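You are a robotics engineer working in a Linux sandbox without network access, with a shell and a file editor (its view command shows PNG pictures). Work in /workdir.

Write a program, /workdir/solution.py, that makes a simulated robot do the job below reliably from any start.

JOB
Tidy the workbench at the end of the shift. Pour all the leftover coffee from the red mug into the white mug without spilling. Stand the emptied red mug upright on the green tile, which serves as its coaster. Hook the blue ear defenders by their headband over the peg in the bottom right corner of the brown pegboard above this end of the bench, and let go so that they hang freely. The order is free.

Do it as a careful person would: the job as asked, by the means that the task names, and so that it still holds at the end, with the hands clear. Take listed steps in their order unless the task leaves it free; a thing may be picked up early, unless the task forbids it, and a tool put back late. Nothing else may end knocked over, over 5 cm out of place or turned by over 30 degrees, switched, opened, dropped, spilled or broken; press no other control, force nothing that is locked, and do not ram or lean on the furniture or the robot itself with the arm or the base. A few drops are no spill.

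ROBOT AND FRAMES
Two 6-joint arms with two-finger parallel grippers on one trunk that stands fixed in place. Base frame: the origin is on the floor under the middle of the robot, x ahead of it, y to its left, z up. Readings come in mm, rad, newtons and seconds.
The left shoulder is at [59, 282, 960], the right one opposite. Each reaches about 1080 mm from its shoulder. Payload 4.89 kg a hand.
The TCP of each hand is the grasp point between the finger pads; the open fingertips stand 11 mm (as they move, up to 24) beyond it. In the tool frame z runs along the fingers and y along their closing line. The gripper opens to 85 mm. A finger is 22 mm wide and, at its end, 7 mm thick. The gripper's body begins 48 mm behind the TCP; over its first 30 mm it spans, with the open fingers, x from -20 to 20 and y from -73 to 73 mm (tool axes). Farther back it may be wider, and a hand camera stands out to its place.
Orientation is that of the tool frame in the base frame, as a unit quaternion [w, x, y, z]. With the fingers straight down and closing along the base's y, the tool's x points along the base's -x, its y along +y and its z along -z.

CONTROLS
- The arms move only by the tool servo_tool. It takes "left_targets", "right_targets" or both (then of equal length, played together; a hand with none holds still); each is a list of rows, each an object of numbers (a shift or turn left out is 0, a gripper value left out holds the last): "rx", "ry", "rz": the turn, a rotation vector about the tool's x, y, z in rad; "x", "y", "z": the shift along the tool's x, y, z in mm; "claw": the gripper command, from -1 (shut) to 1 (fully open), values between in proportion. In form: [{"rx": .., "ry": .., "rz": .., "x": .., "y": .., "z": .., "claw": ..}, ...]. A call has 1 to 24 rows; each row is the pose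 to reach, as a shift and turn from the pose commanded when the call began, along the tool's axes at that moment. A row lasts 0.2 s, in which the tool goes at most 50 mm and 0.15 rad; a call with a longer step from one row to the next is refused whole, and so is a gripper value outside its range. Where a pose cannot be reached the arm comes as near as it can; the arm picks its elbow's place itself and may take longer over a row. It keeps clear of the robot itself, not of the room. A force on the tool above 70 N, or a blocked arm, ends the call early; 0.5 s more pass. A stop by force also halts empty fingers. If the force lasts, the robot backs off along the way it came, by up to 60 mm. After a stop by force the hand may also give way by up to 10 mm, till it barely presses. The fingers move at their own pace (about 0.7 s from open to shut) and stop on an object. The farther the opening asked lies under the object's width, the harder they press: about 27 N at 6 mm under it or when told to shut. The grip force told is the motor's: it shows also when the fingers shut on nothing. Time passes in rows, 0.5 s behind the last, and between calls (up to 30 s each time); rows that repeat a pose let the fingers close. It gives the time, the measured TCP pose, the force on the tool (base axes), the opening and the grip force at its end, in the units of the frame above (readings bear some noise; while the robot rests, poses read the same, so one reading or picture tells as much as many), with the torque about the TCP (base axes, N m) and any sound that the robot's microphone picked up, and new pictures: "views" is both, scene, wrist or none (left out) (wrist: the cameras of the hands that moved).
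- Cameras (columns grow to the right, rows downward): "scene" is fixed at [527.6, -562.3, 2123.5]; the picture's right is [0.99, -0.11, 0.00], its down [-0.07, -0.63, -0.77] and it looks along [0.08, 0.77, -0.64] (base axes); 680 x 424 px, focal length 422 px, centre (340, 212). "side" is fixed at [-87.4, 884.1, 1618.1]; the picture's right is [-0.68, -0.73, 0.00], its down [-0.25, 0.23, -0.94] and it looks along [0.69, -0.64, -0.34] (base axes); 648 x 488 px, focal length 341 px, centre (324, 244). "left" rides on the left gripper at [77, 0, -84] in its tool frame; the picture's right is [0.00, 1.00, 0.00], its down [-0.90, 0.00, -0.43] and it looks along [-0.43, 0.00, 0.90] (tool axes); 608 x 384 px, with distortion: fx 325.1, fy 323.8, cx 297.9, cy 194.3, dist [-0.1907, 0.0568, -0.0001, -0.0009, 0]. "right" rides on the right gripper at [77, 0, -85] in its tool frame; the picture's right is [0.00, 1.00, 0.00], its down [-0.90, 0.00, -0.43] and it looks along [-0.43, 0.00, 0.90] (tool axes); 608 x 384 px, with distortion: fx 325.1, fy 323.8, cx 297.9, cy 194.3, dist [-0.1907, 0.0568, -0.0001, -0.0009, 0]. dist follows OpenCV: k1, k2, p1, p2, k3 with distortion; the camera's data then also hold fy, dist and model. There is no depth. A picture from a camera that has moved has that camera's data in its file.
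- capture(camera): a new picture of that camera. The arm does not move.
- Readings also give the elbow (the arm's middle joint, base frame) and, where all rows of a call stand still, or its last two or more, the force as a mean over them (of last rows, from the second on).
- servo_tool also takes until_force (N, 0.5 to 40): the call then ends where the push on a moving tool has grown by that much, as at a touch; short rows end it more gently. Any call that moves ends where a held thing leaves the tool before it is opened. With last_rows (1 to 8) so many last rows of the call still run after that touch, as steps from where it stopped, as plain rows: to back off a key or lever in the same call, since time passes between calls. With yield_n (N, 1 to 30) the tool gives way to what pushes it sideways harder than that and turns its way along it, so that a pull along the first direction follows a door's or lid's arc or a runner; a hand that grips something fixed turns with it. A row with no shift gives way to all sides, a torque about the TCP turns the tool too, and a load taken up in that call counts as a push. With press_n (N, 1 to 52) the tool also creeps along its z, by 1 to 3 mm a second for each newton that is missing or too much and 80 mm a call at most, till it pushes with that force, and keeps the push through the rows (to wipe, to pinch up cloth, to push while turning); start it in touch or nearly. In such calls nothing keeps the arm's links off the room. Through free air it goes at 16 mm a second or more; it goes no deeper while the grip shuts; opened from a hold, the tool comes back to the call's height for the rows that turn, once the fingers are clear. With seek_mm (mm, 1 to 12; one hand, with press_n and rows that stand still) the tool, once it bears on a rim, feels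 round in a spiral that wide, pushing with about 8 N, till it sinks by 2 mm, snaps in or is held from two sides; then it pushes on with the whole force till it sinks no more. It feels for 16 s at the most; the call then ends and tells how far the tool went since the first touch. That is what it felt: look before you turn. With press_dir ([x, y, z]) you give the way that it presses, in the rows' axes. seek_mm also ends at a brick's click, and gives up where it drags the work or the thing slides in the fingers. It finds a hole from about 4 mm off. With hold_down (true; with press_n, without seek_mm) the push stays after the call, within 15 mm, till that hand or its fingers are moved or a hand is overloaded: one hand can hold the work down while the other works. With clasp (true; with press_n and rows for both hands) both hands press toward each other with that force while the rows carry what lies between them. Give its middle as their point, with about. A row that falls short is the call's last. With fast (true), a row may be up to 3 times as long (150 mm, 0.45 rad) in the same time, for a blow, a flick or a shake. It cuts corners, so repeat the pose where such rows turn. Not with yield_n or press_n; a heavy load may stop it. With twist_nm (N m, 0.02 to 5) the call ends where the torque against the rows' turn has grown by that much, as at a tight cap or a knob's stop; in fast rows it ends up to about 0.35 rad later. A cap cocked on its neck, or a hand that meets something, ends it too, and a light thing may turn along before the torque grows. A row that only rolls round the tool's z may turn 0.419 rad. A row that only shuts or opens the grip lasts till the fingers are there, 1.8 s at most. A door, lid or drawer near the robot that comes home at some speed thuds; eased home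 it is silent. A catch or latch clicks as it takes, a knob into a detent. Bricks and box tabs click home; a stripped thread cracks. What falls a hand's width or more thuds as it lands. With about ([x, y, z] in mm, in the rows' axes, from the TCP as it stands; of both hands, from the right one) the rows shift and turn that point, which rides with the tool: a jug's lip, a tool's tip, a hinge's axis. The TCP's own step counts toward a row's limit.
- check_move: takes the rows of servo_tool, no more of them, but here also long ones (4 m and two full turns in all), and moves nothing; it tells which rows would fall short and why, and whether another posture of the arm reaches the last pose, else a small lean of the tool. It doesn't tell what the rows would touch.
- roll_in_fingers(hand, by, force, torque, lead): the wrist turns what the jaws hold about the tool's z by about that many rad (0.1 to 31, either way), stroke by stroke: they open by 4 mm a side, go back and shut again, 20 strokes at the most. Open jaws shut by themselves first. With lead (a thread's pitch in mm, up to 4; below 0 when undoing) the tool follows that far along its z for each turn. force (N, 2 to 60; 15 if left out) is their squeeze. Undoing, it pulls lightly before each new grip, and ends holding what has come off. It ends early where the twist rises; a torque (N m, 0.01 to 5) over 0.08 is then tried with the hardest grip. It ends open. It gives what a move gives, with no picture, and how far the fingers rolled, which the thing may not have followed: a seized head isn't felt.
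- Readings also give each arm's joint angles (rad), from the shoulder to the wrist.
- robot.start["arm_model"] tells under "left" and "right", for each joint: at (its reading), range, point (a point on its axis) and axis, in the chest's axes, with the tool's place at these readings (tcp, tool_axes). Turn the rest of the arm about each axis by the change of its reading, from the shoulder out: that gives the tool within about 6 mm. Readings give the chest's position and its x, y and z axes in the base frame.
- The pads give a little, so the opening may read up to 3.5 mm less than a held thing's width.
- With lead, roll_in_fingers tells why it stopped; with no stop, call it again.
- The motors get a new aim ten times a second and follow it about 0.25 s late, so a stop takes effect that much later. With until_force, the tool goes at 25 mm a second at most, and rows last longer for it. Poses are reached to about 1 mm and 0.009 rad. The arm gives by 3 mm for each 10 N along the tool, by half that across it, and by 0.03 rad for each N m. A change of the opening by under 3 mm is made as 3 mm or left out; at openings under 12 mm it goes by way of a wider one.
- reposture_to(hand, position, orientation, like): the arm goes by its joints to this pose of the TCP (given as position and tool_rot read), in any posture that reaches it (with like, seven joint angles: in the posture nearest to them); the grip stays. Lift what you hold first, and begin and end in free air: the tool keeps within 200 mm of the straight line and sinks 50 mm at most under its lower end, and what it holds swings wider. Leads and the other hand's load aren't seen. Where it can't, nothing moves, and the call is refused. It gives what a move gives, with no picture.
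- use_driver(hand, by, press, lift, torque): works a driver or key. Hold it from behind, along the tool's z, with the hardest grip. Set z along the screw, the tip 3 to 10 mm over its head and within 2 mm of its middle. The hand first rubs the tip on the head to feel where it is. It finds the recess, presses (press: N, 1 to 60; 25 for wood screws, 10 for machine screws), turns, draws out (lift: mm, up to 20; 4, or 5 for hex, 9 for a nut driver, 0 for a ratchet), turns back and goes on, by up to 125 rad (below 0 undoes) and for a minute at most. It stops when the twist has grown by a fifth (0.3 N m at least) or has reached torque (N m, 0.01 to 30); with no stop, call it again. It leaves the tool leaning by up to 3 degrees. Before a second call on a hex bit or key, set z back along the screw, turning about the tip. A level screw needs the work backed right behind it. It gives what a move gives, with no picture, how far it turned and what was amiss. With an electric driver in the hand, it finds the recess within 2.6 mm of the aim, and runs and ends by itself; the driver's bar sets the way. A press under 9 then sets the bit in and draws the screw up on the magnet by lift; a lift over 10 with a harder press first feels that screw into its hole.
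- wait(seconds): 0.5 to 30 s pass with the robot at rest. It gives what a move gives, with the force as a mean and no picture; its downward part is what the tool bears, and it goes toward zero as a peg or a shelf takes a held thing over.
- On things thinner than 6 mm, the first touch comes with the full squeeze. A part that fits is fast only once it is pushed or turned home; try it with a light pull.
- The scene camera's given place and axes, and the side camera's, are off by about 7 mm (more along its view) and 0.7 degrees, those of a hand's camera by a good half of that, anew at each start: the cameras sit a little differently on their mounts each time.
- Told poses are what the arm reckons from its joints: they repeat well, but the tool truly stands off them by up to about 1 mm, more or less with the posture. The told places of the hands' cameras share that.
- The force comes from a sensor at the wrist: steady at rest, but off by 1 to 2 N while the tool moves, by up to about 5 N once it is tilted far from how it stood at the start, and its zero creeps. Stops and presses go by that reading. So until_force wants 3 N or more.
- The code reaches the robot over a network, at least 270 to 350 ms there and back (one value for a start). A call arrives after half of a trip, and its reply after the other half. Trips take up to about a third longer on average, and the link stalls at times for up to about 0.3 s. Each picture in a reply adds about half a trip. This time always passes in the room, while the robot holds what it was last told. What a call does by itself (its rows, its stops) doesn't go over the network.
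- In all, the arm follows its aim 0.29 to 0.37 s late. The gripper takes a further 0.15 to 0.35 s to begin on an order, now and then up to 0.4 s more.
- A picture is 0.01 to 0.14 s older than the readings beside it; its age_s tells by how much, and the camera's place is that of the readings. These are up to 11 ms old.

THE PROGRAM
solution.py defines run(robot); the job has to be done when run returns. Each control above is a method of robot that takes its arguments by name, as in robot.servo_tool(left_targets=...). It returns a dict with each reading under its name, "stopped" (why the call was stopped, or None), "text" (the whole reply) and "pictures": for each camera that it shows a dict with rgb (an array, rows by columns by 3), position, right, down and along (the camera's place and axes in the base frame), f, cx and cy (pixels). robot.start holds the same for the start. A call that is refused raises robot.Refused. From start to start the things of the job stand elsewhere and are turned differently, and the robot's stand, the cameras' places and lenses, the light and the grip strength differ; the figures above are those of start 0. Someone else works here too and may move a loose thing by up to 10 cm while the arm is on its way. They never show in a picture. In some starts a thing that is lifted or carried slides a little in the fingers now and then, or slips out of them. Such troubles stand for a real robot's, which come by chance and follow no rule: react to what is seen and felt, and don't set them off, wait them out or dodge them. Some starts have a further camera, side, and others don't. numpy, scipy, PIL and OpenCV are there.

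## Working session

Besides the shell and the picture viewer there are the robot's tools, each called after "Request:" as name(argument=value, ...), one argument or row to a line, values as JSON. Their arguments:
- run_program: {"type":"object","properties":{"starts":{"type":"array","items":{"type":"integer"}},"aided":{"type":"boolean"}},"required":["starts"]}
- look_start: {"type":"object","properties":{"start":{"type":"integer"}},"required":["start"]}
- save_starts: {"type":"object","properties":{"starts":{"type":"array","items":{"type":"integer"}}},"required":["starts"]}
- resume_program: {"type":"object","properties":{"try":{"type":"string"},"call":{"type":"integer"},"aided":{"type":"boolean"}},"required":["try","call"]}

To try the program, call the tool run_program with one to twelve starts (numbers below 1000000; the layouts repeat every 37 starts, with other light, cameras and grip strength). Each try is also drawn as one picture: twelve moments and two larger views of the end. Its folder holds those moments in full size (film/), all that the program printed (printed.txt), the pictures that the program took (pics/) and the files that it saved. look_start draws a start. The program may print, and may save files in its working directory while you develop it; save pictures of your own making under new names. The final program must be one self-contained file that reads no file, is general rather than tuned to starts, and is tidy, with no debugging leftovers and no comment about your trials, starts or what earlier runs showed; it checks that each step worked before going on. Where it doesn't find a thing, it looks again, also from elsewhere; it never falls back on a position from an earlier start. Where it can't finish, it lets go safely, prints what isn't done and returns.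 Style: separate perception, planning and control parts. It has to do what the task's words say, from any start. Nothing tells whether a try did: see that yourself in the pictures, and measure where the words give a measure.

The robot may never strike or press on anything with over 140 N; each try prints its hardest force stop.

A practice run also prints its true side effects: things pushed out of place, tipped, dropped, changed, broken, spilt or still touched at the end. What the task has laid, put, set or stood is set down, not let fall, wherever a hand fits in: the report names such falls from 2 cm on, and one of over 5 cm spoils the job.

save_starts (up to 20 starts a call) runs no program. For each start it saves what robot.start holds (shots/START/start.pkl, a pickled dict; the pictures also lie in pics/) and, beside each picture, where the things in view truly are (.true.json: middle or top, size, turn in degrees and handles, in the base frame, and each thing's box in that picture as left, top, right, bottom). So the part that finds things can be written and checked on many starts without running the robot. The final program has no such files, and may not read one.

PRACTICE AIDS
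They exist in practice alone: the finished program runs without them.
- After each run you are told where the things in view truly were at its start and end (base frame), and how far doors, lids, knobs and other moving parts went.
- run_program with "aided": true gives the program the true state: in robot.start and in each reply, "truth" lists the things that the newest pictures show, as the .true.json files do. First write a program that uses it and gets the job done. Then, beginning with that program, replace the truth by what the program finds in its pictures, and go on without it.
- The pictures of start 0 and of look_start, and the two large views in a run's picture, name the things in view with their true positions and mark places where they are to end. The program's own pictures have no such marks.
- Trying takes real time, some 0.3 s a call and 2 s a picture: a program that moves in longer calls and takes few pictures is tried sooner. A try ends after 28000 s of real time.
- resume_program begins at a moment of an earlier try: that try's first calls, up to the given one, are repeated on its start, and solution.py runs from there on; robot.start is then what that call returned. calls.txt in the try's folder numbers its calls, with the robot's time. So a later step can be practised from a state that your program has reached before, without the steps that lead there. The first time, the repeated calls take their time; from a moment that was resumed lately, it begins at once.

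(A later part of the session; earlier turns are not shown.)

```bash
cd /workdir; cat dev/parts/2_see.py
```

```text
# ======================================================================================
# Perception
# ======================================================================================

# Everything is found by its edges. outline(eye) gives, in the thing's own frame, points on an
# outline as seen from eye and outward normals that stand square to the lines of sight. colour
# names a map of the picture that is about 1 higher just inside the outline than just outside.
# slack is how far (mm) the outline may lie off the real edge.
Edge = namedtuple("Edge", "colour outline slack", defaults=[2.0])

# The ways in which a fit may move a thing, as rows of (shift, rotation) in its own frame.
SLIDE_X, SLIDE_Y, SLIDE_Z, TURN_X, TURN_Y, TURN_Z = np.diag([1, 1, 1, 0.02, 0.02, 0.02])
SURE = 0.62             # how well an outline must show for a thing to count as seen


def grey_balance(picture):
    """Gains for the three colours that make the wall, which fills much of the picture, neutral."""
    logs = np.log(cv2.blur(picture["rgb"].astype(np.float32), (7, 7)).reshape(-1, 3) + 1)
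    light = logs[logs[:, 1] > np.percentile(logs[:, 1], 30)]
    warmth = light[:, 0] - light[:, 2]
    wall = light[abs(warmth - np.percentile(warmth, 25)) < 0.1]
    return np.exp(np.median(wall[:, 1:2] - wall, axis=0))


def colour_maps(rgb):
    logs = np.log(cv2.GaussianBlur(rgb.astype(np.float32), (0, 0), 0.7) + 10)
    red, green, blue = logs.transpose(2, 0, 1)

    def ramp(values, low, high):
        return np.clip((values - low) / (high - low), 0, 1)

    brown, dark = ramp(red - blue, 0.14, 0.42), -logs.max(-1) / 0.45
    return {"white": logs.min(-1) / 0.6 - np.minimum(red - green, 0.55) / 0.3,
            "dark": dark, "black": dark - ramp(red - blue, 0.05, 0.3), "brown": brown, "grey": 1 - brown,
            "red": ramp(red - green, 0.36, 0.6), "blue": ramp(blue - red, 0.06, 0.36),
            "green": ramp(np.minimum(green - red, 2 * (green - blue) + 0.1), -0.03, 0.15),
            "shade": -np.exp(logs).mean(-1) / 70}


def camera_pose(picture):
    return frame(picture["right"], picture["along"], picture["position"])


class View:
    """A picture of a hand camera, as colour maps that can be read at places in the room."""

    def __init__(self, picture, correction=np.eye(4), gains=None):
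        self.picture = picture
        self.pose = camera_pose(picture) @ correction
        self.eye = spot(self.pose)
        self.gains = grey_balance(picture) if gains is None else gains
        self.maps = colour_maps(picture["rgb"] * self.gains)

    def project(self, points):
        picture = self.picture
        local = ((points - self.eye) @ self.pose[:3, :3]).astype(np.float32)
        depth = np.maximum(local[..., 2], 1e-2)
        u, v = np.clip(local[..., 0] / depth, -3, 3), np.clip(local[..., 1] / depth, -3, 3)
        k1, k2, p1, p2 = picture["dist"][:4]
        r2 = u * u + v * v
        gain = 1 + r2 * (k1 + k2 * r2) + 2 * (p1 * v + p2 * u)
        pixels = np.stack([(u * gain + p2 * r2) * picture["f"] + picture["cx"],
                           (v * gain + p1 * r2) * picture["fy"] + picture["cy"]], -1)
        return np.where(local[..., 2:] > 1, pixels, -99).astype(np.float32)

    def read(self, colour, points):
        """The map's values at these points; NaN where they are hidden or out of the picture."""
        pixels = self.project(points).reshape(-1, points.shape[-2], 2)
        values = cv2.remap(self.maps[colour], pixels, None, cv2.INTER_LINEAR, borderValue=np.nan)
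        return values.reshape(points.shape[:-1])

    def hide(self, pose, solids):
        """Blank out what lies behind convex solids, each given by points in the frame of the pose."""
        hidden = np.zeros(self.picture["rgb"].shape[:2], np.uint8)
        for points in solids:
            cv2.fillConvexPoly(hidden, cv2.convexHull(self.project(placed(pose, points)).astype(np.int32)), 1)
        for values in self.maps.values():
            values[hidden > 0] = np.nan

    def outline(self, edge, pose):
        points, normals = edge.outline(placed(inv(pose), self.eye)[0])
        return placed(pose, points), normals @ pose[:3, :3].T

    def pixel_size(self, points):
        return norm(points - self.eye, axis=-1, keepdims=True) / self.picture["f"]

    def contrast(self, colour, points, across):
        return self.read(colour, points - across) - self.read(colour, points + across)


# ---- outlines

def crease(points, tangents, outwards, eye):
    """An outline along an edge that stays put on the thing."""
    normals = unit(np.cross(tangents, points - eye))
    return points, normals * np.sign(dot(normals, outwards))[:, None]


def polyline(vertices, facing, step, eye):
    """An outline along straight edges that run anticlockwise round the facing direction."""
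    points, tangents = [], []
    for a, b in zip(np.array(vertices[:-1], float), np.array(vertices[1:], float)):
        count = max(1, round(norm(b - a) / step))
        points += [a + (b - a) * (index + 0.5) / count for index in range(count)]
        tangents += [b - a] * count
    return crease(np.array(points), np.array(tangents), np.cross(tangents, facing), eye)


def skyline(solid, count, eye):
    """The outline of a convex solid, given by points on it."""
    middle = solid.mean(0)
    local = (solid - eye) @ frame(X + 0.1 * Y, middle - eye)[:3, :3]
    flat = local[:, :2] / np.maximum(local[:, 2:], 1)
    hull = cv2.convexHull(flat.astype(np.float32), returnPoints=False)[:, 0]
    hull = np.r_[hull, hull[0]]
    way = np.r_[0, np.cumsum(norm(np.diff(flat[hull], axis=0), axis=1))]
    stations = (np.arange(count)[:, None] + [0.2, 0.5, 0.8]) / count * way[-1]
    before, points, after = np.stack([np.interp(stations.T, way, values) for values in solid[hull].T], -1)
    return crease(points, after - before, points - middle, eye)


def joined(*outlines):
    return tuple(np.vstack(parts) for parts in zip(*outlines))


def finger_solids(opening):
    """Boxes round the pads and their links, in the tool frame."""
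    reach = shift([0, opening / 2, 0.26 * (FULL_OPENING - opening)])
    solids = [placed(reach, corners([-12, -0.8, -30], [12, 13, 12])),
              placed(reach, corners([-15, -1, -65], [15, 28, -29]))]
    return solids + [solid * [1, -1, 1] for solid in solids]


RING = outward(np.arange(0, 360, 7.5))
RECTANGLE = np.array([[1, 1], [-1, 1], [-1, -1], [1, -1], [1, 1]]) / 2
MUG_SOLID = np.vstack([radius * RING + height * Z for radius, height in ((37.5, 1), (40.3, MUG_HEIGHT - 1))])
ROLL_SOLID = np.vstack([ROLL_RADIUS * RING, ROLL_RADIUS * RING + ROLL_HEIGHT * Z])
MUG_AND_HANDLE = [MUG_SOLID * [1.03, 1.03, 1.02], corners([35, -9, 8], [80, 9, 90])]
SEAM = 28.5             # from the ear defenders' middle to where a cushion meets its blue shell
SHELL_RING = np.roll(RING * [*CUP_AXES, 0], 1, axis=1)
SHELL_SOLID = np.vstack([depth * X + size * SHELL_RING for depth, size in (
    (SEAM, 1), (33, 1), (44, 0.92), (52.5, 0.78), (58, 0.55), (61, 0.3), (62, 0.05))])


def lining_outline(eye):
    """Where the red mug's white lining ends at the rim."""
    return crease(38.4 * RING + (MUG_HEIGHT - 0.4) * Z, np.cross(Z, RING), RING, eye)


def mug_outline(eye):
    return skyline(MUG_SOLID, 56, eye)


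def roll_outline(eye):
    return skyline(ROLL_SOLID, 56, eye)


def handle_outline(eye):
    arc = np.array([[47, 0, 81], [52, 0, 81], [57, 0, 79], [61, 0, 76], [65, 0, 71], [68, 0, 64]], float)
    normals = unit(np.cross(np.gradient(arc, axis=0), arc - eye))
    return joined((arc + 7 * normals, normals), (arc - 7 * normals, -normals))


def tile_outline(eye):
    return skyline(corners(-TILE_SIZE * [0.5, 0.5, -0.2], TILE_SIZE * [0.5, 0.5, 1]), 56, eye)


def shells_outline(eye):
    """Both blue shells: the rounded skyline, and the seam where it faces the eye."""
    outlines = []
    for side in (1, -1):
        points, normals = skyline(SHELL_SOLID * [side, 1, 1], 44, eye)
        rounded = abs(points[:, 0]) > SEAM + 1
        seam = side * SEAM * X + SHELL_RING
        facing = dot(unit(SHELL_RING), unit(eye - seam)) > 0.15
        outlines += [(points[rounded], normals[rounded]),
                     crease(seam[facing], np.cross(X, SHELL_RING / [1, *CUP_AXES ** 2])[facing], -side * X, eye)]
    return joined(*outlines)


def band_outline(eye):
    """The headband's outer skyline."""
    radial = outward(np.linspace(10, 170, 25))
    middle = radial * (BAND_RADIUS + 3) + (BAND_APEX - BAND_RADIUS) * Y
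    edge = middle + np.where(dot(radial, eye - middle) < 0, 15.5, -15.5)[:, None] * np.sign(eye[2]) * Z
    return crease(edge, np.cross(Z, radial), radial, eye)


def plate_outline(eye):
    return polyline(np.c_[np.full(5, -1), RECTANGLE * (PLATE_SIZE + 2) + [0, PRONG_DROP]], X, 3, eye)


def board_outline(eye):
    """The pegboard's edges, from its bottom right corner."""
    return polyline([450 * Z, 0 * Z, 550 * Y], X, 15, eye)


def pads_outline(eye):
    """The tips of the fully open fingers."""
    half = FULL_OPENING / 2
    tip = np.array([[9.5, half + 6, 9.5], [9.5, half + 0.7, 9.5], [5, half, 10.5], [-7, half, 10.3],
                    [-10.4, half, 4], [-10.5, half, -18]])
    sight = np.array([10, half, 0]) - eye
    return joined(*(polyline(points, -mirror[1] * sight * mirror, 1.5, eye)
                    for mirror in np.array([[1, 1, 1], [1, -1, 1]])
                    for points in (tip[:2] * mirror, tip[2:4] * mirror, tip[4:] * mirror)))


EDGES = {RED: [Edge("white", lining_outline, 0.7)], WHITE: [Edge("white", mug_outline)],
         TILE: [Edge("green", tile_outline)], ROLL: [Edge("white", roll_outline, 4.0)],
         DEFENDERS: [Edge("blue", shells_outline, 3.0), Edge("black", band_outline, 3.0)]}
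PLATE, BOARD, PADS = [Edge("grey", plate_outline)], [Edge("brown", board_outline)], [Edge("shade", pads_outline)]


# ---- matching outlines

def support(contrasts, share=0.6):
    """How well an outline shows, from 0 to 1; less if under that share of it is in view."""
    seen = np.isfinite(contrasts).sum(-1)
    return np.nansum(np.clip(contrasts, 0, 1), -1) / np.maximum(seen, share * contrasts.shape[-1])


def contrasts_along(view, edges, pose):
    contrasts = []
    for edge in edges:
        points, normals = view.outline(edge, pose)
        across = normals * np.maximum(edge.slack, 2.2 * view.pixel_size(points))
        contrasts.append(view.contrast(edge.colour, points, across))
    return np.concatenate(contrasts)


def match(view, edges, pose, share=0.6):
    return support(contrasts_along(view, edges, pose), share)


def scan(view, edges, seeds, offsets, count=4, share=0.6):
    """The best few poses among the seeds, each shifted by whichever offset suits it best."""
    results = []
    for seed in seeds:
        points, normals = view.outline(edges[0], seed)
        scores = support(view.contrast(edges[0].colour, points + offsets[:, None], 4.5 * normals), share)
        results.append((scores.max(), shift(offsets[scores.argmax()]) @ seed))
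    return [pose for score, pose in sorted(results, key=lambda result: -result[0])[:count] if score > 0.3]


def fit(views, edges, pose, freedoms, spans=(7, 4, 2.5, 2)):
    """Move a pose within its freedoms until its outlines lie on the edges in the pictures."""
    freedoms = np.array(freedoms)
    for span in spans:
        rows, misses, weights = [], [], []
        for view, edge in product(views, edges):
            points, normals = view.outline(edge, pose)
            size = view.pixel_size(points)
            steps = np.maximum(span, 2 * size) * np.linspace(-1, 1, 41)
            slopes = view.contrast(edge.colour, points[:, None] + steps[..., None] * normals[:, None],
                                   1.2 * (size * normals)[:, None])
            slopes = np.nan_to_num(slopes) * np.isfinite(slopes).all(1, keepdims=True)
            strength = slopes.max(1)
            peak = np.maximum(slopes - 0.8 * strength[:, None], 0) + 1e-9
            misses.append(dot(peak, steps) / peak.sum(1))
            weights.append(np.clip(strength - 0.15, 0, 0.5) * 2)
            local, turned = placed(inv(pose), points), normals @ pose[:3, :3]
            rows.append(np.c_[turned, np.cross(local, turned)] @ freedoms.T)
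        rows, misses, weights = np.vstack(rows), np.concatenate(misses), np.concatenate(weights)
        move, trust = np.zeros(len(freedoms)), weights
        for _ in range(6):
            move = np.linalg.solve((rows.T * trust) @ rows + 0.1 * np.eye(len(move)), (rows.T * trust) @ misses)
            trust = weights / (1 + ((misses - rows @ move) / (0.25 * span)) ** 2) ** 2
        twist = move @ freedoms
        pose = pose @ shift(twist[:3]) @ spin(twist[3:])
    return pose


def surest(view, edges, poses, share=0.6, least=SURE):
    """The pose whose outlines show best, if they show well enough."""
    scores = [match(view, edges, pose, share) for pose in poses]
    return poses[np.argmax(scores)] if scores and max(scores) > least else None


def freedoms_in(pose, *freedoms):
    """Freedoms along and about the axes of a frame that has this pose in the thing's frame."""
    shifts, turns = np.hsplit(np.array(freedoms).reshape(-1, 3).dot(pose[:3, :3].T).reshape(-1, 6), 2)
    return np.c_[shifts + np.cross(spot(pose), turns), turns]


def lattice(reach, step, axes=(X, Y)):
    steps = np.arange(-reach, reach + 0.1, step)
    return np.array(list(product(steps, repeat=len(axes)))) @ np.array(axes)


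# ---- the camera, the pegboard and the peg

def camera_correction(pictures, mount):
    """The correction to the told camera pose that puts the open fingertips where they show."""
    brightest = np.max([picture["rgb"] for picture in pictures], axis=0)
    view = View({**pictures[-1], "rgb": brightest})
    tool = view.pose @ inv(mount)
    seeds = tool @ shift(np.outer((-12, -6, 0, 6, 12), mount[:3, 2]))
    freedoms = freedoms_in(mount, SLIDE_X, SLIDE_Y, SLIDE_Z, TURN_Z)
    seen = surest(view, PADS, [fit([view], PADS, seed, freedoms, (4, 3, 2, 1, 1))
                               for seed in scan(view, PADS, seeds, lattice(12, 2, view.pose[:3, :2].T))])
    return None if seen is None else inv(view.pose) @ tool @ inv(seen) @ view.pose


def sight_corner(view):
    """The direction from the camera to the pegboard's bottom right corner, if it is in view."""
    ahead = outward(heading(view.pose[:3, 2]))
    right, down = np.meshgrid(np.linspace(-1.3, 1.3, 651), np.linspace(-0.8, 0.9, 426))
    rays = ahead + right[..., None] * np.cross(ahead, Z) - down[..., None] * Z
    brown = view.read("brown", view.eye + 1000 * rays)
    mask = cv2.morphologyEx((brown > 0.5).astype(np.uint8), cv2.MORPH_OPEN, np.ones((5, 5)))
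    _, labels, stats, _ = cv2.connectedComponentsWithStats(mask)
    for label in 1 + np.argsort(-stats[1:, cv2.CC_STAT_AREA]):
        rows, columns = np.nonzero(labels == label)
        if len(rows) < 2500:
            break
        column = int(np.percentile(columns, 99.7))
        row = rows[abs(columns - column) < 6].max()
        beside = brown[max(row - 50, 0):row, column + 6:column + 30]
        below = brown[row + 8:row + 24, column - 20:column]
        if down[rows.min(), 0] < -0.1 and all(wall.size and (wall < 0.5).mean() > 0.7 for wall in (beside, below)):
            return unit(rays[row, column])
    return None


def crossing(eyes, rays):
    """The point nearest to all lines of sight, and by how much the worst of them misses it."""
    across = np.eye(3) - np.einsum("ni,nj->nij", rays, rays)
    point = np.linalg.solve(across.sum(0) + 1e-9 * np.eye(3), np.einsum("nij,nj->i", across, eyes))
    return point, norm(np.einsum("nij,nj->ni", across, point - np.array(eyes)), axis=1).max()


def fit_board(views, board):
    return fit(views, BOARD, board, [SLIDE_X, SLIDE_Y, SLIDE_Z, TURN_Z / 4], (20, 12, 6, 4))


def find_board(views):
    """The pose of the pegboard's bottom right corner, from views taken at different places."""
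    sights = [(view, sight_corner(view)) for view in views]
    for (first, ray), (second, other_ray) in combinations([sight for sight in sights if sight[1] is not None], 2):
        corner, miss = crossing([first.eye, second.eye], np.array([ray, other_ray]))
        ranges = dot(corner - first.eye, ray), dot(corner - second.eye, other_ray)
        if miss > 20 or norm(first.eye - second.eye) < 300 or min(ranges) < 300 or norm(corner[:2]) > 1500:
            continue
        fits = [fit_board([first, second], seed)
                for seed in shift(corner) @ turn(Z, heading(ray + other_ray) + np.arange(-75, 76, 5))]
        scores = [match(first, BOARD, pose, 0.4) + match(second, BOARD, pose, 0.4) for pose in fits]
        if max(scores) > 2 * SURE:
            return fits[np.argmax(scores)]
    return None


def find_peg(views, board):
    """The pose of the peg nearest to the pegboard's corner, from views taken at different places."""
    seeds = board @ shift([[0, left, up] for left, up in product(range(30, 200, 60), range(30, 480, 60))])
    sights = [(view, spot(fit([view], PLATE, seed, [SLIDE_Y, SLIDE_Z])))
              for view in views for seed in scan(view, PLATE, seeds, lattice(30, 3, board[:3, 1:3].T), 6)]
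    pegs = []
    for (first, place), (second, other_place) in combinations(sights, 2):
        eyes = np.array([first.eye, second.eye])
        point, miss = crossing(eyes, unit(np.array([place, other_place]) - eyes))
        if norm(first.eye - second.eye) > 80 and miss < 5 and abs(placed(inv(board), point)[0, 0]) < 30:
            peg = fit([first, second], PLATE, shift(point - spot(board)) @ board, [SLIDE_X, SLIDE_Y, SLIDE_Z], (3, 2))
            score = min(match(first, PLATE, peg), match(second, PLATE, peg))
            if score > SURE:
                pegs.append((score - norm(spot(peg) - spot(board)) / 300, peg))
    return max(pegs, key=lambda option: option[0])[1] if pegs else None


# ---- the things

def handle_yaw(view, mug, colour):
    """The heading of the mug's handle, if it shows."""
    handle = [Edge(colour, handle_outline)]
    poses = mug @ turn(Z, np.arange(0, 360, 3))
    scores = [match(view, handle, pose) for pose in poses]
    return heading(poses[np.argmax(scores), :3, 0]) if max(scores) > 0.48 else None


def is_red(view, mug):
    """Whether the mug's wall or its handle shows red."""
    near_side = MUG_RADIUS * outward(heading(view.eye - spot(mug)) + np.arange(-30, 31, 10))
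    wall = spot(mug) + near_side[:, None] + np.outer(np.arange(25, 90, 8), Z)
    return support(np.fmax.reduce(view.read("red", wall), 1)) > 0.6 or handle_yaw(view, mug, "red") is not None


def round_candidates(view, name, places):
    seeds = scan(view, EDGES[name], shift(places), lattice(30, 5), 6, 0.5)
    return [fit([view], EDGES[name], seed, [SLIDE_X, SLIDE_Y]) for seed in seeds]


def find_mug(view, name, places, last):
    """The mugs are told apart by their colour, unless one stands where it was last seen."""
    def is_meant(pose):
        return last is not None and apart(pose, last)[0] < 25 or is_red(view, pose) == (name == RED)

    mug = surest(view, EDGES[name], list(filter(is_meant, round_candidates(view, name, places))))
    if mug is None:
        return None
    yaw = handle_yaw(view, mug, "red" if name == RED else "white")
    if yaw is None:
        yaw = 0.0 if last is None else heading(last[:3, 0])
    return resting(name, spot(mug), yaw)


def find_flat(view, name, places, share):
    """The pose, to within a half turn, of the tile or of the ear defenders' shells."""
    edges = EDGES[name][:1]
    around = places[:, None] + lattice(63, 9) + (60 if name == DEFENDERS else 8) * Z
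    places = places[np.nansum(view.read(edges[0].colour, around), 1) > 10]
    seeds = [resting(name, place, yaw) for place, yaw in product(places, range(0, 180, 10))]
    seeds = scan(view, edges, seeds, lattice(30, 5), 6, share)
    return surest(view, edges, [settle(view, name, seed) for seed in seeds], share)


def settle(view, name, pose):
    """Fit a thing's pose by sliding and turning it on the bench."""
    level = inv(resting(name, 0 * Z, 0))
    return fit([view], EDGES[name][:1], pose, freedoms_in(shift(-spot(level)) @ level, SLIDE_X, SLIDE_Y, TURN_Z))


def find_defenders(view, places, last, share):
    """The headband is on the side where more of it shows; in doubt, where it was last seen."""
    shells = find_flat(view, DEFENDERS, places, share)
    if shells is None:
        return None
    half_turn = shift(spot(shells)) @ turn(Z, 180) @ shift(-spot(shells))
    poses = [shells, settle(view, DEFENDERS, half_turn @ shells)]
    return max(poses, key=lambda pose: support(contrasts_along(view, EDGES[DEFENDERS][1:], pose), 1)
               + 0.2 * (last is not None and apart(pose, last)[1] < 90))


def find(view, name, places, last=None, share=0.5):
    """The pose of a thing that rests within 30 mm of one of these places, if that share of it shows."""
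    if name == TILE:
        return find_flat(view, name, places, share)
    if name == ROLL:
        return surest(view, EDGES[name], round_candidates(view, name, places))
    if name == DEFENDERS:
        return find_defenders(view, places, last, share)
    return find_mug(view, name, places, last)


def has_gone(view, name, pose):
    """Whether a thing is missing from this pose, going by the little of it that is in view."""
    contrasts = contrasts_along(view, EDGES[name], fit([view], EDGES[name], pose, [SLIDE_X, SLIDE_Y]))
    return np.isfinite(contrasts).mean() > 0.1 and support(contrasts, 0.1) < 0.4


def find_held(view, tool, load):
    """The pose of a thing in the fingers, which may have slid between the pads and swung about them."""
    edges, expected = EDGES[load.name], tool @ inv(load.grasp)
    swung = tool @ turn(Y, np.arange(-20, 21, 5)) @ inv(load.grasp)
    seeds = [expected] + [seed for reach in (21, 54)
                          for seed in scan(view, edges, swung, lattice(reach, 3, tool[:3, [0, 2]].T), 6, 0.5)]
    rocking, least = ([], 0.47) if load.name == RED else ([TURN_X / 8, TURN_Z / 8], SURE)
    freedoms = freedoms_in(load.grasp, SLIDE_X, SLIDE_Y, SLIDE_Z, TURN_Y, *rocking)
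    fits = [fit([view], edges, seed, freedoms, (5, 3, 2, 1.5, 1.2, 1.2)) for seed in seeds]
    scores = [match(view, edges, pose, 0.5) - 0.005 * apart(pose, expected)[1] for pose in fits]
    return surest(view, edges, [fits[np.argmax(scores)]], 0.5, least)


def find_hanging(view, peg):
    """The pose of the ear defenders if they hang on the peg."""
    edges = EDGES[DEFENDERS]
    seeds = scan(view, edges, [hanging(peg)], lattice(18, 3, peg[:3, :3].T))
    freedoms = [SLIDE_X, SLIDE_Y, SLIDE_Z, TURN_X / 3, TURN_Y / 3, TURN_Z]
    return surest(view, edges, [fit([view], edges, seed, freedoms, (9, 7, 4, 2.5, 2)) for seed in seeds], 0.5)


def coffee_shows(view, mug, lip):
    """Whether a dark stream runs down the tipped mug's lining to the lip with this heading."""
    lining = [placed(mug, 35 * outward(lip + off) + np.outer(MUG_HEIGHT - np.arange(4, 25, 2), Z))
              for off in np.arange(-60, 61, 4)]
    darkness = np.median(np.nan_to_num(view.read("dark", np.array(lining)), nan=-99), axis=1)
    seen = darkness[darkness > -99]
    return darkness[10:-10].max() > np.percentile(seen, 30) + 1.5 if len(seen) else False
```

```bash
cd /workdir; cat dev/parts/3_plan.py
```

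```text
# ======================================================================================
# Planning
# ======================================================================================

MARGIN = 15.0           # kept from the furniture
LIFT = 118.0            # takes a thing over all else on the bench
CUP_OPENING = 61.0      # leaves room for one finger between the cups
OPENINGS = {RED: FULL_OPENING, DEFENDERS: CUP_OPENING}
PEEK_TILT = 25.0        # of the held mug, when the camera looks past it
POUR_FROM, POUR_TO = 45.0, 102.0
PLAIN, FLIPPED = 1, -1  # the wrist's postures: the first suits work from above, the second from the side

# Poses of the tool that belong together, the way to the first, and what was chosen for them.
Plan = namedtuple("Plan", "route poses choice")


class Arm:
    """Closed-form kinematics of one arm, with the elbow up and the wrist in one of its postures."""

    UPPER, FORE, WRIST_OFFSET, WRIST_LINK, HAND = 425.0, 392.0, 134.0, 100.0, 242.0

    def __init__(self, side, start):
        model = start["arm_model"][side]
        self.sign = 1.0 if side == "left" else -1.0
        self.base = np.add(start["chest position"], model["point"][0])
        self.limits = np.delete(model["range"], 2, axis=0).T
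        self.posture = PLAIN

    def body(self, tool):
        """Balls that cover the arm and its open hand at this tool pose."""
        arm = self.links(self.solve(tool[None])[0])[1][0]
        return np.vstack([arm, placed_balls(tool, hand_balls(FULL_OPENING))])

    def threshold(self):
        """Joint angles next to where the wrist passes into its other posture, and the tool's pose there."""
        joints = np.array([0, 0, 1.5, 0.3, 0.4 * self.posture, 0])
        return joints, self.links(joints[None])[0][0]

    def _plane(self, swing):
        """The direction in which the arm reaches, and the one across it toward the trunk."""
        ahead = outward(np.degrees(swing))
        return ahead, self.sign * np.cross(ahead, Z)

    def links(self, joints):
        """Tool poses, and balls that cover the arm, from the shoulder to the wrist."""
        ahead, across = self._plane(-self.sign * joints[:, 0])

        def leaning(angle):
            return np.sin(angle)[:, None] * ahead + np.cos(angle)[:, None] * Z

        wrist_angle = joints[:, 1] + joints[:, 2] - joints[:, 3]
        link = leaning(wrist_angle + np.pi / 2)
        pointing = np.cos(joints[:, 4:5]) * across - np.sin(joints[:, 4:5]) * leaning(wrist_angle)
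        upper = self.UPPER * leaning(joints[:, 1])
        fore = self.FORE * leaning(joints[:, 1] + joints[:, 2])
        elbow = self.base + upper
        knuckle = elbow + fore + self.WRIST_OFFSET * across
        wrist = knuckle + self.WRIST_LINK * link
        tools = frame(-link, pointing, wrist + self.HAND * pointing)
        tools = tools @ spin(-self.sign * joints[:, 5:6] * Z)
        parts = [(self.base + 138 * across + share * upper, 66) for share in (0, 0.25, 0.5, 0.75, 1)]
        parts += [(elbow + share * fore, 52) for share in np.linspace(0, 1, 7)]
        parts += [(knuckle - 65 * across, 50), (knuckle - 15 * link, 55), (knuckle + 45 * link, 48),
                  (wrist - 15 * pointing, 55), (wrist + 55 * pointing, 46)]
        return tools, np.stack([balls(radius, centres) for centres, radius in parts], 1)

    def solve(self, tools):
        """Joint angles for tool poses, and how far (rad) they keep from limits and singular postures."""
        pointing = tools[:, :3, 2]
        wrist = spot(tools) - self.HAND * pointing - self.base
        radius = norm(wrist[:, :2], axis=1)
        sidestep = np.arcsin(np.minimum(self.WRIST_OFFSET / radius, 1))
        swing = np.radians(heading(wrist)) + self.sign * sidestep
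        ahead, across = self._plane(swing)
        bend = self.posture * np.arccos(np.clip(dot(across, pointing), -1, 1))
        wrist_angle = np.arctan2(-self.posture * dot(pointing, ahead), -self.posture * pointing[:, 2])
        link = np.cos(wrist_angle)[:, None] * ahead - np.sin(wrist_angle)[:, None] * Z
        knuckle = wrist - self.WRIST_LINK * link
        reach, height = dot(knuckle, ahead), knuckle[:, 2]
        cosine = (reach ** 2 + height ** 2 - self.UPPER ** 2 - self.FORE ** 2) / (2 * self.UPPER * self.FORE)
        elbow = np.arccos(np.clip(cosine, -1, 1))
        shoulder = np.arctan2(reach, height) - np.arctan2(
            self.FORE * np.sin(elbow), self.UPPER + self.FORE * np.cos(elbow))
        nod = (shoulder + elbow - wrist_angle + 1.3) % (2 * np.pi) - 1.3
        roll = np.arctan2(dot(tools[:, :3, 0], np.cross(link, pointing)), -dot(tools[:, :3, 0], link))
        joints = np.stack([-self.sign * swing, shoulder, elbow, nod, bend, -self.sign * roll], 1)
        slack = np.min([(joints - self.limits[0]).min(1) - 0.01, (self.limits[1] - joints).min(1) - 0.01,
                        abs(np.sin(bend)) - 0.28, elbow - 0.2, 0.95 - sidestep], axis=0)
        return joints, slack


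def box_gap(spheres, boxes):
    """Least distance from each set of balls to the boxes."""
    centres = spheres[:, :, None, :3]
    excess = np.maximum(boxes[:, 0] - centres, centres - boxes[:, 1])
    distance = norm(np.maximum(excess, 0), axis=-1) + np.minimum(excess.max(-1), 0)
    return (distance - spheres[:, :, 3:]).min((1, 2))


def ball_gap(spheres, others):
    """Least distance from each set of balls to other balls."""
    a, b = spheres[..., :3], others[..., :3]
    square = dot(a, a)[..., None] + dot(b, b)[..., None, :] - 2 * a @ b.swapaxes(-1, -2)
    return (np.sqrt(np.maximum(square, 0)) - spheres[..., 3:] - others[..., None, :, 3]).min((1, 2))


def travel(joints, others):
    """A measure of the effort to go between postures."""
    steps = abs(joints - others) * [2, 2, 1.5, 1, 1, 0.7]
    return steps.max(-1) + 0.2 * steps.sum(-1)


def cheapest(costs, count):
    return [index for index in np.argsort(costs)[:count] if np.isfinite(costs[index])]


def pitched(pitch):
    """The tool pointing along x and down by this much, with its camera on top."""
    return turn(Y, pitch) @ frame(Z, X)


def aimed(eyes, target, picture_down, above=6.0):
    """Tool poses whose camera sees the target from these places, so far above the picture's middle."""
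    along = target - np.asarray(eyes, float)
    return frame(np.cross(picture_down, along), along, eyes) @ turn(X, -above) @ inv(CAMERA_MOUNT)


def side_grasps():
    """Grasps round the mug's middle, from the side away from its handle, each with a penalty."""
    for pitch, height, short, penalty in ((20, 48, 4, 0), (30, 58, 5, 5)):
        for off in (0, 18, -18, 35, -35, 50, -50):
            yield turn(Z, off) @ shift(height * Z) @ pitched(pitch) @ shift(-short * Z), penalty + 0.01 * abs(off)


def top_grasps():
    """Grasps of the mug from above, with the fingers on either side of the handle, each with a penalty."""
    for side, off in product((0, 180), (0, 30, -30)):
        yield turn(Z, side + off) @ shift((MUG_HEIGHT - 32) * Z) @ frame(X, -Z), 0.02 * abs(off)


def cup_grasps():
    """Grasps of one ear cup from above, with the camera away from the headband, each with a penalty."""
    for side, low, tilt, twist in product((-1, 1), (0, 12, 22), (20, 12, 28), (0, 4, -4, 7, -7)):
        grasp = shift([side * CUP_MIDDLE, -low, 18]) @ turn(Z, twist) @ turn(X, tilt) @ frame(-Y, -Z)
        yield grasp, 0.09 * low + 0.05 * abs(tilt - 20) + 0.6 * abs(twist)


def mug_approach(mug, grasp):
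    """Tool poses from above and behind a mug to the grasp."""
    tool = mug @ grasp
    back = unit(Z - 0.9 * tool[..., :3, 2])
    return np.stack([shift(distance * back) @ tool for distance in (105, 65, 30, 0)], -3)


def cup_approach(defenders, grasp):
    return defenders @ grasp @ shift(np.outer((95, 60, 30, 0), -Z))


def pouring(white, grasp, direction, lip, tilts):
    """Tool poses that tip the held mug toward a direction, its lip staying over the white mug.

    lip is the heading of the pouring lip in the held mug's frame. It stays high enough for the
    finger that lies under it.
    """
    height = np.interp(tilts, (0, 25, 45, 55, 68, 80, 95), (112, 104, 68, 57, 46, 38, 31))
    height += 0.4 * max(0, grasp[2, 3] - MUG_HEIGHT / 2)
    over = shift(np.outer(height + MUG_HEIGHT, Z) - 10 * X)
    tipped = turn(Y, tilts) @ shift([-MUG_RADIUS, 0, -MUG_HEIGHT]) @ turn(Z, -lip) @ grasp
    return shift(spot(white)) @ turn(Z, direction)[..., None, :, :] @ over @ tipped


def turning(mug, grasp, angle):
    """Tool poses that turn the mug where it stands, barely lifted."""
    return shift(4 * Z) @ mug @ turn(Z, np.linspace(0, angle, 10)) @ grasp


def presenting(peg, lean, skew):
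    """The ear defenders with their cups on the board and the headband, leaning in, over the peg."""
    cups = [-CUP_AXES[1] - 0.42 * abs(skew), 0, PRONG_TIP + 26 - BAND_APEX]
    return peg @ shift(cups) @ turn(Z, skew) @ turn(Y, lean) @ frame(-Y, -X)


class Planner:
    """Chooses reachable poses and ways for one arm that keep clear of everything known."""

    BULGES = np.array(list(product((0, -80, -170, -280, 90), (0, 100, -100, 220, -220), (0, 50, 120, 220))))

    def __init__(self, arm, things, can_follow):
        self.arm = arm
        self.things = things
        self.can_follow = can_follow    # the robot's own word on a list of poses
        self.room = None
        self.other_arm = np.zeros((0, 4))

    def in_posture(self, posture):
        """The same planner for the arm with its wrist in this posture."""
        planner = copy(self)
        planner.arm = copy(self.arm)
        planner.arm.posture = posture
        return planner

    # ---- what is free

    def check(self, tools, load=None, opening=FULL_OPENING, touch=(), extra=()):
        """Joint angles, their slack and the clearance, for tool poses.

        touch names what may be touched: things, or the load to let it meet the furniture.
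        extra lists more boxes to keep out of.
        """
        joints, slack = self.arm.solve(tools)
        gap = np.full(len(tools), -np.inf)
        reached = slack > -0.1
        if not reached.any():
            return joints, slack, gap
        arm = self.arm.links(joints[reached])[1]
        hand = placed_balls(tools[reached], hand_balls(opening))
        laden = hand
        if load:
            carried = placed_balls(tools[reached] @ inv(load.grasp), SOLIDS[load.name])
            laden = np.concatenate([hand, carried], 1)
        moving = np.concatenate([arm[:, 5:], laden], 1)
        gaps = [ball_gap(laden, arm[:, :12]), ball_gap(arm[:, 14:], arm[:, :5]) - 12,
                box_gap(moving, TRUNK) - MARGIN]
        if len(self.other_arm):
            gaps.append(ball_gap(moving, self.other_arm) - 2 * MARGIN)
        solids = [placed_balls(pose, SOLIDS[name]) for name, pose in self.things.items()
                  if name in SOLIDS and name not in touch and not (load and name == load.name)]
        if solids:
            gaps.append(2 * ball_gap(moving, np.vstack(solids)) - 6)
        if self.room is not None:
            body = np.concatenate([arm, hand if load and load.name in touch else laden], 1)
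            body[..., :3] = placed(inv(self.room), body[..., :3])
            gaps.append(box_gap(body, np.concatenate([FURNITURE, *extra])) - MARGIN)
        gap[reached] = np.min(gaps, axis=0)
        return joints, slack, gap

    def rate(self, sequences, **conditions):
        """The cost of each sequence of poses (infinite if it can't be run), and its joint angles."""
        count, length = sequences.shape[:2]
        joints, slack, gap = self.check(sequences.reshape(-1, 4, 4), **conditions)
        joints = joints.reshape(count, length, 6)
        slack, gap = slack.reshape(count, length).min(1), gap.reshape(count, length).min(1)
        jump = abs(np.diff(joints, axis=1, prepend=joints[:, :1])).max((1, 2))
        cost = np.clip(20 - gap, 0, 20) / 8 + np.clip(0.15 - slack, 0, 1) * 12
        return np.where((slack > 0) & (gap > 0) & (jump < 1.2), cost, np.inf), joints

    def route(self, start, goal, load=None, opening=FULL_OPENING):
        """Tool poses from start to goal, over all that is on the bench; a held mug stays level."""
        shares = np.linspace(0, 1, 97)
        ends = self.arm.solve(np.stack([start, goal]))[0]
        if load and load.name == RED:
            swing = wrapped(heading(goal[:3, 1]) - heading(start[:3, 1]))
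            ways = []
            for angle, span in product((swing, swing - np.copysign(360, swing)),
                                       ((0, 1), (0.25, 0.75), (0, 0.55), (0.45, 1))):
                way = turn(Z, np.interp(shares, span, (0, angle))) @ between(start, turn(Z, -angle) @ goal, shares)
                way[:, :3, 3] = spot(between(start, goal, shares))
                ways.append(way)
        else:
            ways = [self.arm.links(np.linspace(*ends, len(shares)))[0], between(start, goal, shares)]
        conditions = dict(load=load, opening=opening, extra=(BENCH_CLUTTER, PEG_SPACE))
        bulges = shift(self.BULGES[:, None] * np.sin(np.pi * shares)[:, None])
        for way in ways:
            costs = self.rate(bulges[:, 8:-8:4] @ way[8:-8:4], **conditions)[0] + norm(self.BULGES, axis=1) / 90
            for index in cheapest(costs, 4):
                path = bulges[index] @ way
                joints, slack, gap = self.check(path, **conditions)
                if (slack.min() > min(0, slack[0]) - 0.005 and gap.min() > min(0, gap[0], gap[-1]) - 1
                        and abs(np.diff(joints, axis=0)).max() < 0.3):
                    return path
        return None

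    def _best(self, what, start, sequences, costs, choices, **conditions):
        """The cheapest sequence to whose first pose there is a route."""
        costs = costs + travel(self.arm.solve(sequences[:, 0])[0], self.arm.solve(start[None])[0])
        for index in cheapest(costs, 10):
            route = self.route(start, sequences[index, 0], **conditions)
            if route is not None and self.can_follow(np.vstack([route[6::6], sequences[index, 1:]])):
                return Plan(route, sequences[index], choices[index])
        raise NoWay(f"there is no clear way to {what}")

    # ---- looking

    def reach(self, start, tools, penalties=0.0, **conditions):
        """A plan to the handiest of these poses."""
        costs = self.rate(tools[:, None], extra=(BENCH_CLUTTER, PEG_SPACE), **conditions)[0] + penalties
        return self._best("a viewpoint", start, tools[:, None], costs, tools, **conditions)

    def look_ahead(self, start, pan, height):
        """A plan to look level from in front of the arm's shoulder."""
        eyes = np.array([[ahead, self.arm.sign * aside, height] for ahead, aside in product((360, 400), (320, 370))])
        return self.reach(start, aimed(eyes, eyes + outward(pan), Z, 0), 0.5 * np.arange(len(eyes)))

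    def look_at_board(self, start, target, aside):
        """A plan to see a place on the pegboard from so far to its left."""
        offsets = np.array(list(product((-370, -420), (aside, 0.6 * aside), (0, -70, -140))))
        eyes = target + offsets @ self.room[:3, :3].T
        penalties = 0.02 * norm(offsets - offsets[0], axis=1)
        return self.reach(start, np.vstack([aimed(eyes, target, up, 0) for up in (Z, -Z)]), np.tile(penalties, 2))

    def park(self, start):
        """A plan to a place near the trunk, out of the other arm's way."""
        places = [[ahead, self.arm.sign * aside, 1330] for ahead, aside in product((330, 380), (400, 460, 340))]
        return self.reach(start, shift(places) @ frame(-X, -Z), 0.5 * np.arange(len(places)))

    def approach_flip(self, start):
        return self.reach(start, self.arm.threshold()[1][None])

    def look_down(self, start, target, distance, **conditions):
        """A plan to see a place on the bench from as nearly overhead as is handy."""
        roll, lean = np.array(list(product(range(0, 360, 20), (0, 12, -12, 24, -24, 36, -36)))).T
        slant = turn(Z, roll) @ turn(Y, lean)
        tools = aimed(target + distance * slant[:, :3, 2], target, slant[:, :3, 0])
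        return self.reach(start, tools, 0.15 * abs(lean), **conditions)

    def peek(self, start, target, load, onward):
        """A plan to see a place on the bench beside the held mug, on the way to a further pose."""
        direction, side, height = np.array(list(product(range(0, 360, 10), (1, -1), (265, 300)))).T
        level = turn(Z, -90 - heading(load.grasp[:3, 1])) @ load.grasp
        cameras = turn(Z, direction) @ turn(X, side * PEEK_TILT) @ level @ CAMERA_MOUNT
        rays = cameras[:, :3, 2] + 0.76 * side[:, None] * cameras[:, :3, 0]
        cameras[:, :3, 3] = target + rays * ((BENCH_TOP + height - target[2]) / rays[:, 2])[:, None]
        tools = cameras @ inv(CAMERA_MOUNT)
        detour = 3 * travel(self.arm.solve(tools)[0], self.arm.solve(onward[None])[0])
        return self.reach(start, tools, 0.01 * height + detour, load=load, opening=2 * MUG_RADIUS)

    def put_back(self, start, load):
        """A plan to a place over a free pose of rest, its choice, at or near where the load was taken."""
        offsets = lattice(80, 40)
        rests = shift(offsets) @ self.things[load.name]
        astray = ~on_bench(spot(inv(self.room) @ rests), 90) & offsets.any(1)
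        down = shift(np.outer((LIFT, 60, 0), Z)) @ (rests @ load.grasp)[:, None]
        conditions = dict(load=load, opening=OPENINGS[load.name])
        costs = self.rate(down, touch=[load.name], **conditions)[0] + np.where(astray, np.inf, norm(offsets, axis=1))
        return self._best(f"put the {load.name} back", start, down, costs, rests, **conditions)

    # ---- the ear defenders

    def _hangs(self, peg, grasp):
        choices = list(product((17, 12, 22, 8), (0, 6, -6, 12, -12)))
        out = -peg[:3, 0]
        steps = shift([100 * out, 40 * out, -4 * out, 6 * out - 60 * Z, 90 * out - 45 * Z])
        sequences = np.stack([steps @ presenting(peg, *choice) @ grasp for choice in choices])
        costs = self.rate(sequences, load=Load(DEFENDERS, grasp), opening=CUP_OPENING, touch=[DEFENDERS])[0]
        return sequences, costs + [0.15 * abs(lean - 17) + 0.2 * abs(skew) for lean, skew in choices], choices

    def hang(self, start, peg, load):
        """A plan to a place in front of the peg; the choice is the lean and skew to present at."""
        return self._best("the peg", start, *self._hangs(peg, load.grasp), load=load, opening=CUP_OPENING)

    def pick_defenders(self, start, peg):
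        """A plan to a grasp, its choice, with which they can be hung."""
        grasps, penalties = zip(*cup_grasps())
        sequences = np.stack([cup_approach(self.things[DEFENDERS], grasp) for grasp in grasps])
        lifted = np.concatenate([sequences, shift(LIFT * Z) @ sequences[:, -1:]], 1)
        costs = self.rate(lifted, opening=CUP_OPENING, touch=[DEFENDERS])[0] + penalties
        for index in np.flatnonzero(np.isfinite(costs)):
            costs[index] += self._hangs(peg, grasps[index])[1].min()
        return self._best("the ear defenders", start, sequences, costs, grasps, opening=CUP_OPENING)

    # ---- the mug

    def _pours(self, grasp):
        """The mug is tipped sideways, so that its weight comes to lie on the lower finger."""
        offsets, directions = np.array([90, -90, 70, -70]), np.arange(0, 360, 8)
        lips = wrapped(heading(grasp[:3, 2]) + offsets)
        tilts = np.array([PEEK_TILT, 35, 47, 60, 72, 84, 95, POUR_TO + 4])
        sequences = np.concatenate([pouring(self.things[WHITE], grasp, directions, lip, tilts) for lip in lips])
        costs = self.rate(sequences, load=Load(RED, grasp), opening=2 * MUG_RADIUS)[0]
        penalties = 0.15 * (90 - abs(offsets)) + np.interp(abs(lips), (30, 40, 90), (30, 1.5, 0))
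        choices = [(direction, lip) for lip, direction in product(lips, directions)]
        return sequences, costs + np.repeat(penalties, len(directions)), choices

    def _stands(self, foot, grasp):
        yaws = np.arange(0, 360, 4) - heading(grasp[:3, 1])
        mugs = shift(foot) @ turn(Z, yaws)
        down = shift(np.outer((LIFT, 60, 0), Z)) @ (mugs @ grasp)[:, None]
        costs = self.rate(down, load=Load(RED, grasp), touch=[RED])[0]
        return down, np.maximum(costs, self.rate(mug_approach(mugs, grasp), touch=[RED])[0]), yaws

    def pour(self, start, load):
        """A plan to a place over the white mug; the choice is the direction and lip to pour with."""
        return self._best("pour", start, *self._pours(load.grasp), load=load, opening=2 * MUG_RADIUS)

    def stand(self, start, foot, load):
        """A plan to a place over the point where the held mug is to stand."""
        return self._best("stand the mug", start, *self._stands(foot, load.grasp),
                          load=load, opening=2 * MUG_RADIUS)

    def _side_picks(self, mugs):
        """For each pose of the red mug and each side grasp: the approach, and the cost of all that follows.

        A grasp that doesn't reach the tile is dear but will do, as the mug can be taken anew.
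        """
        grasps, penalties = zip(*side_grasps())
        sequences = mug_approach(mugs[:, None], np.stack(grasps))
        lifted = np.concatenate([sequences, shift(LIFT * Z) @ sequences[:, :, -1:]], 2)
        costs, joints = self.rate(lifted.reshape(-1, 5, 4, 4), touch=[RED])
        costs, joints = costs.reshape(len(mugs), -1) + penalties, joints[:, -1].reshape(len(mugs), -1, 6)
        for index in np.flatnonzero(np.isfinite(costs).any(0)):
            pours, pour_costs, _ = self._pours(grasps[index])
            ways = travel(joints[:, index, None], self.arm.solve(pours[:, 0])[0])
            stand_cost = self._stands(coaster(self.things[TILE]), grasps[index])[1].min()
            costs[:, index] += (ways + pour_costs).min(1) + min(stand_cost, 8)
        return sequences, costs, grasps

    def _top_picks(self, cost_to_follow):
        grasps, penalties = zip(*top_grasps())
        sequences = mug_approach(self.things[RED], np.stack(grasps))
        costs = self.rate(sequences, touch=[RED])[0] + penalties
        return sequences, costs + [cost_to_follow(grasp) for grasp in grasps], grasps

    def _turn_picks(self, angle):
        return self._top_picks(lambda grasp: self.rate(
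            turning(self.things[RED], grasp, angle)[None], load=Load(RED, grasp), touch=[RED])[0][0])

    def mug_turn(self):
        """The angle by which the red mug has to be turned before it can be taken from the side."""
        angles = np.arange(-220, 221, 5)
        costs = self.in_posture(FLIPPED)._side_picks(self.things[RED] @ turn(Z, angles))[1].min(1)
        costs = np.max([costs, np.roll(costs, 1), np.roll(costs, -1)], axis=0).clip(max=costs + 4)
        costs += 2 * (angles != 0) + 0.006 * abs(angles)
        for angle in angles[cheapest(costs, 30)]:
            if angle == 0 or np.isfinite(self._turn_picks(angle)[1]).any():
                return angle
        raise NoWay("there is no clear way to take the red mug")

    def pick_to_turn(self, start, angle):
        """A plan to a grasp from above, its choice, with which the red mug can be turned by this angle."""
        return self._best("the red mug", start, *self._turn_picks(angle))

    def pick_to_pour(self, start):
        """A plan to a grasp from the side, its choice, with which the red mug can be poured."""
        sequences, costs, grasps = self._side_picks(self.things[RED][None])
        return self._best("the red mug", start, sequences[0], costs[0], grasps)

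    def pick_to_stand(self, start):
        """A plan to a grasp from above, its choice, with which the red mug can be stood on the tile."""
        foot = coaster(self.things[TILE])
        return self._best("the red mug", start, *self._top_picks(lambda grasp: self._stands(foot, grasp)[1].min()))
```

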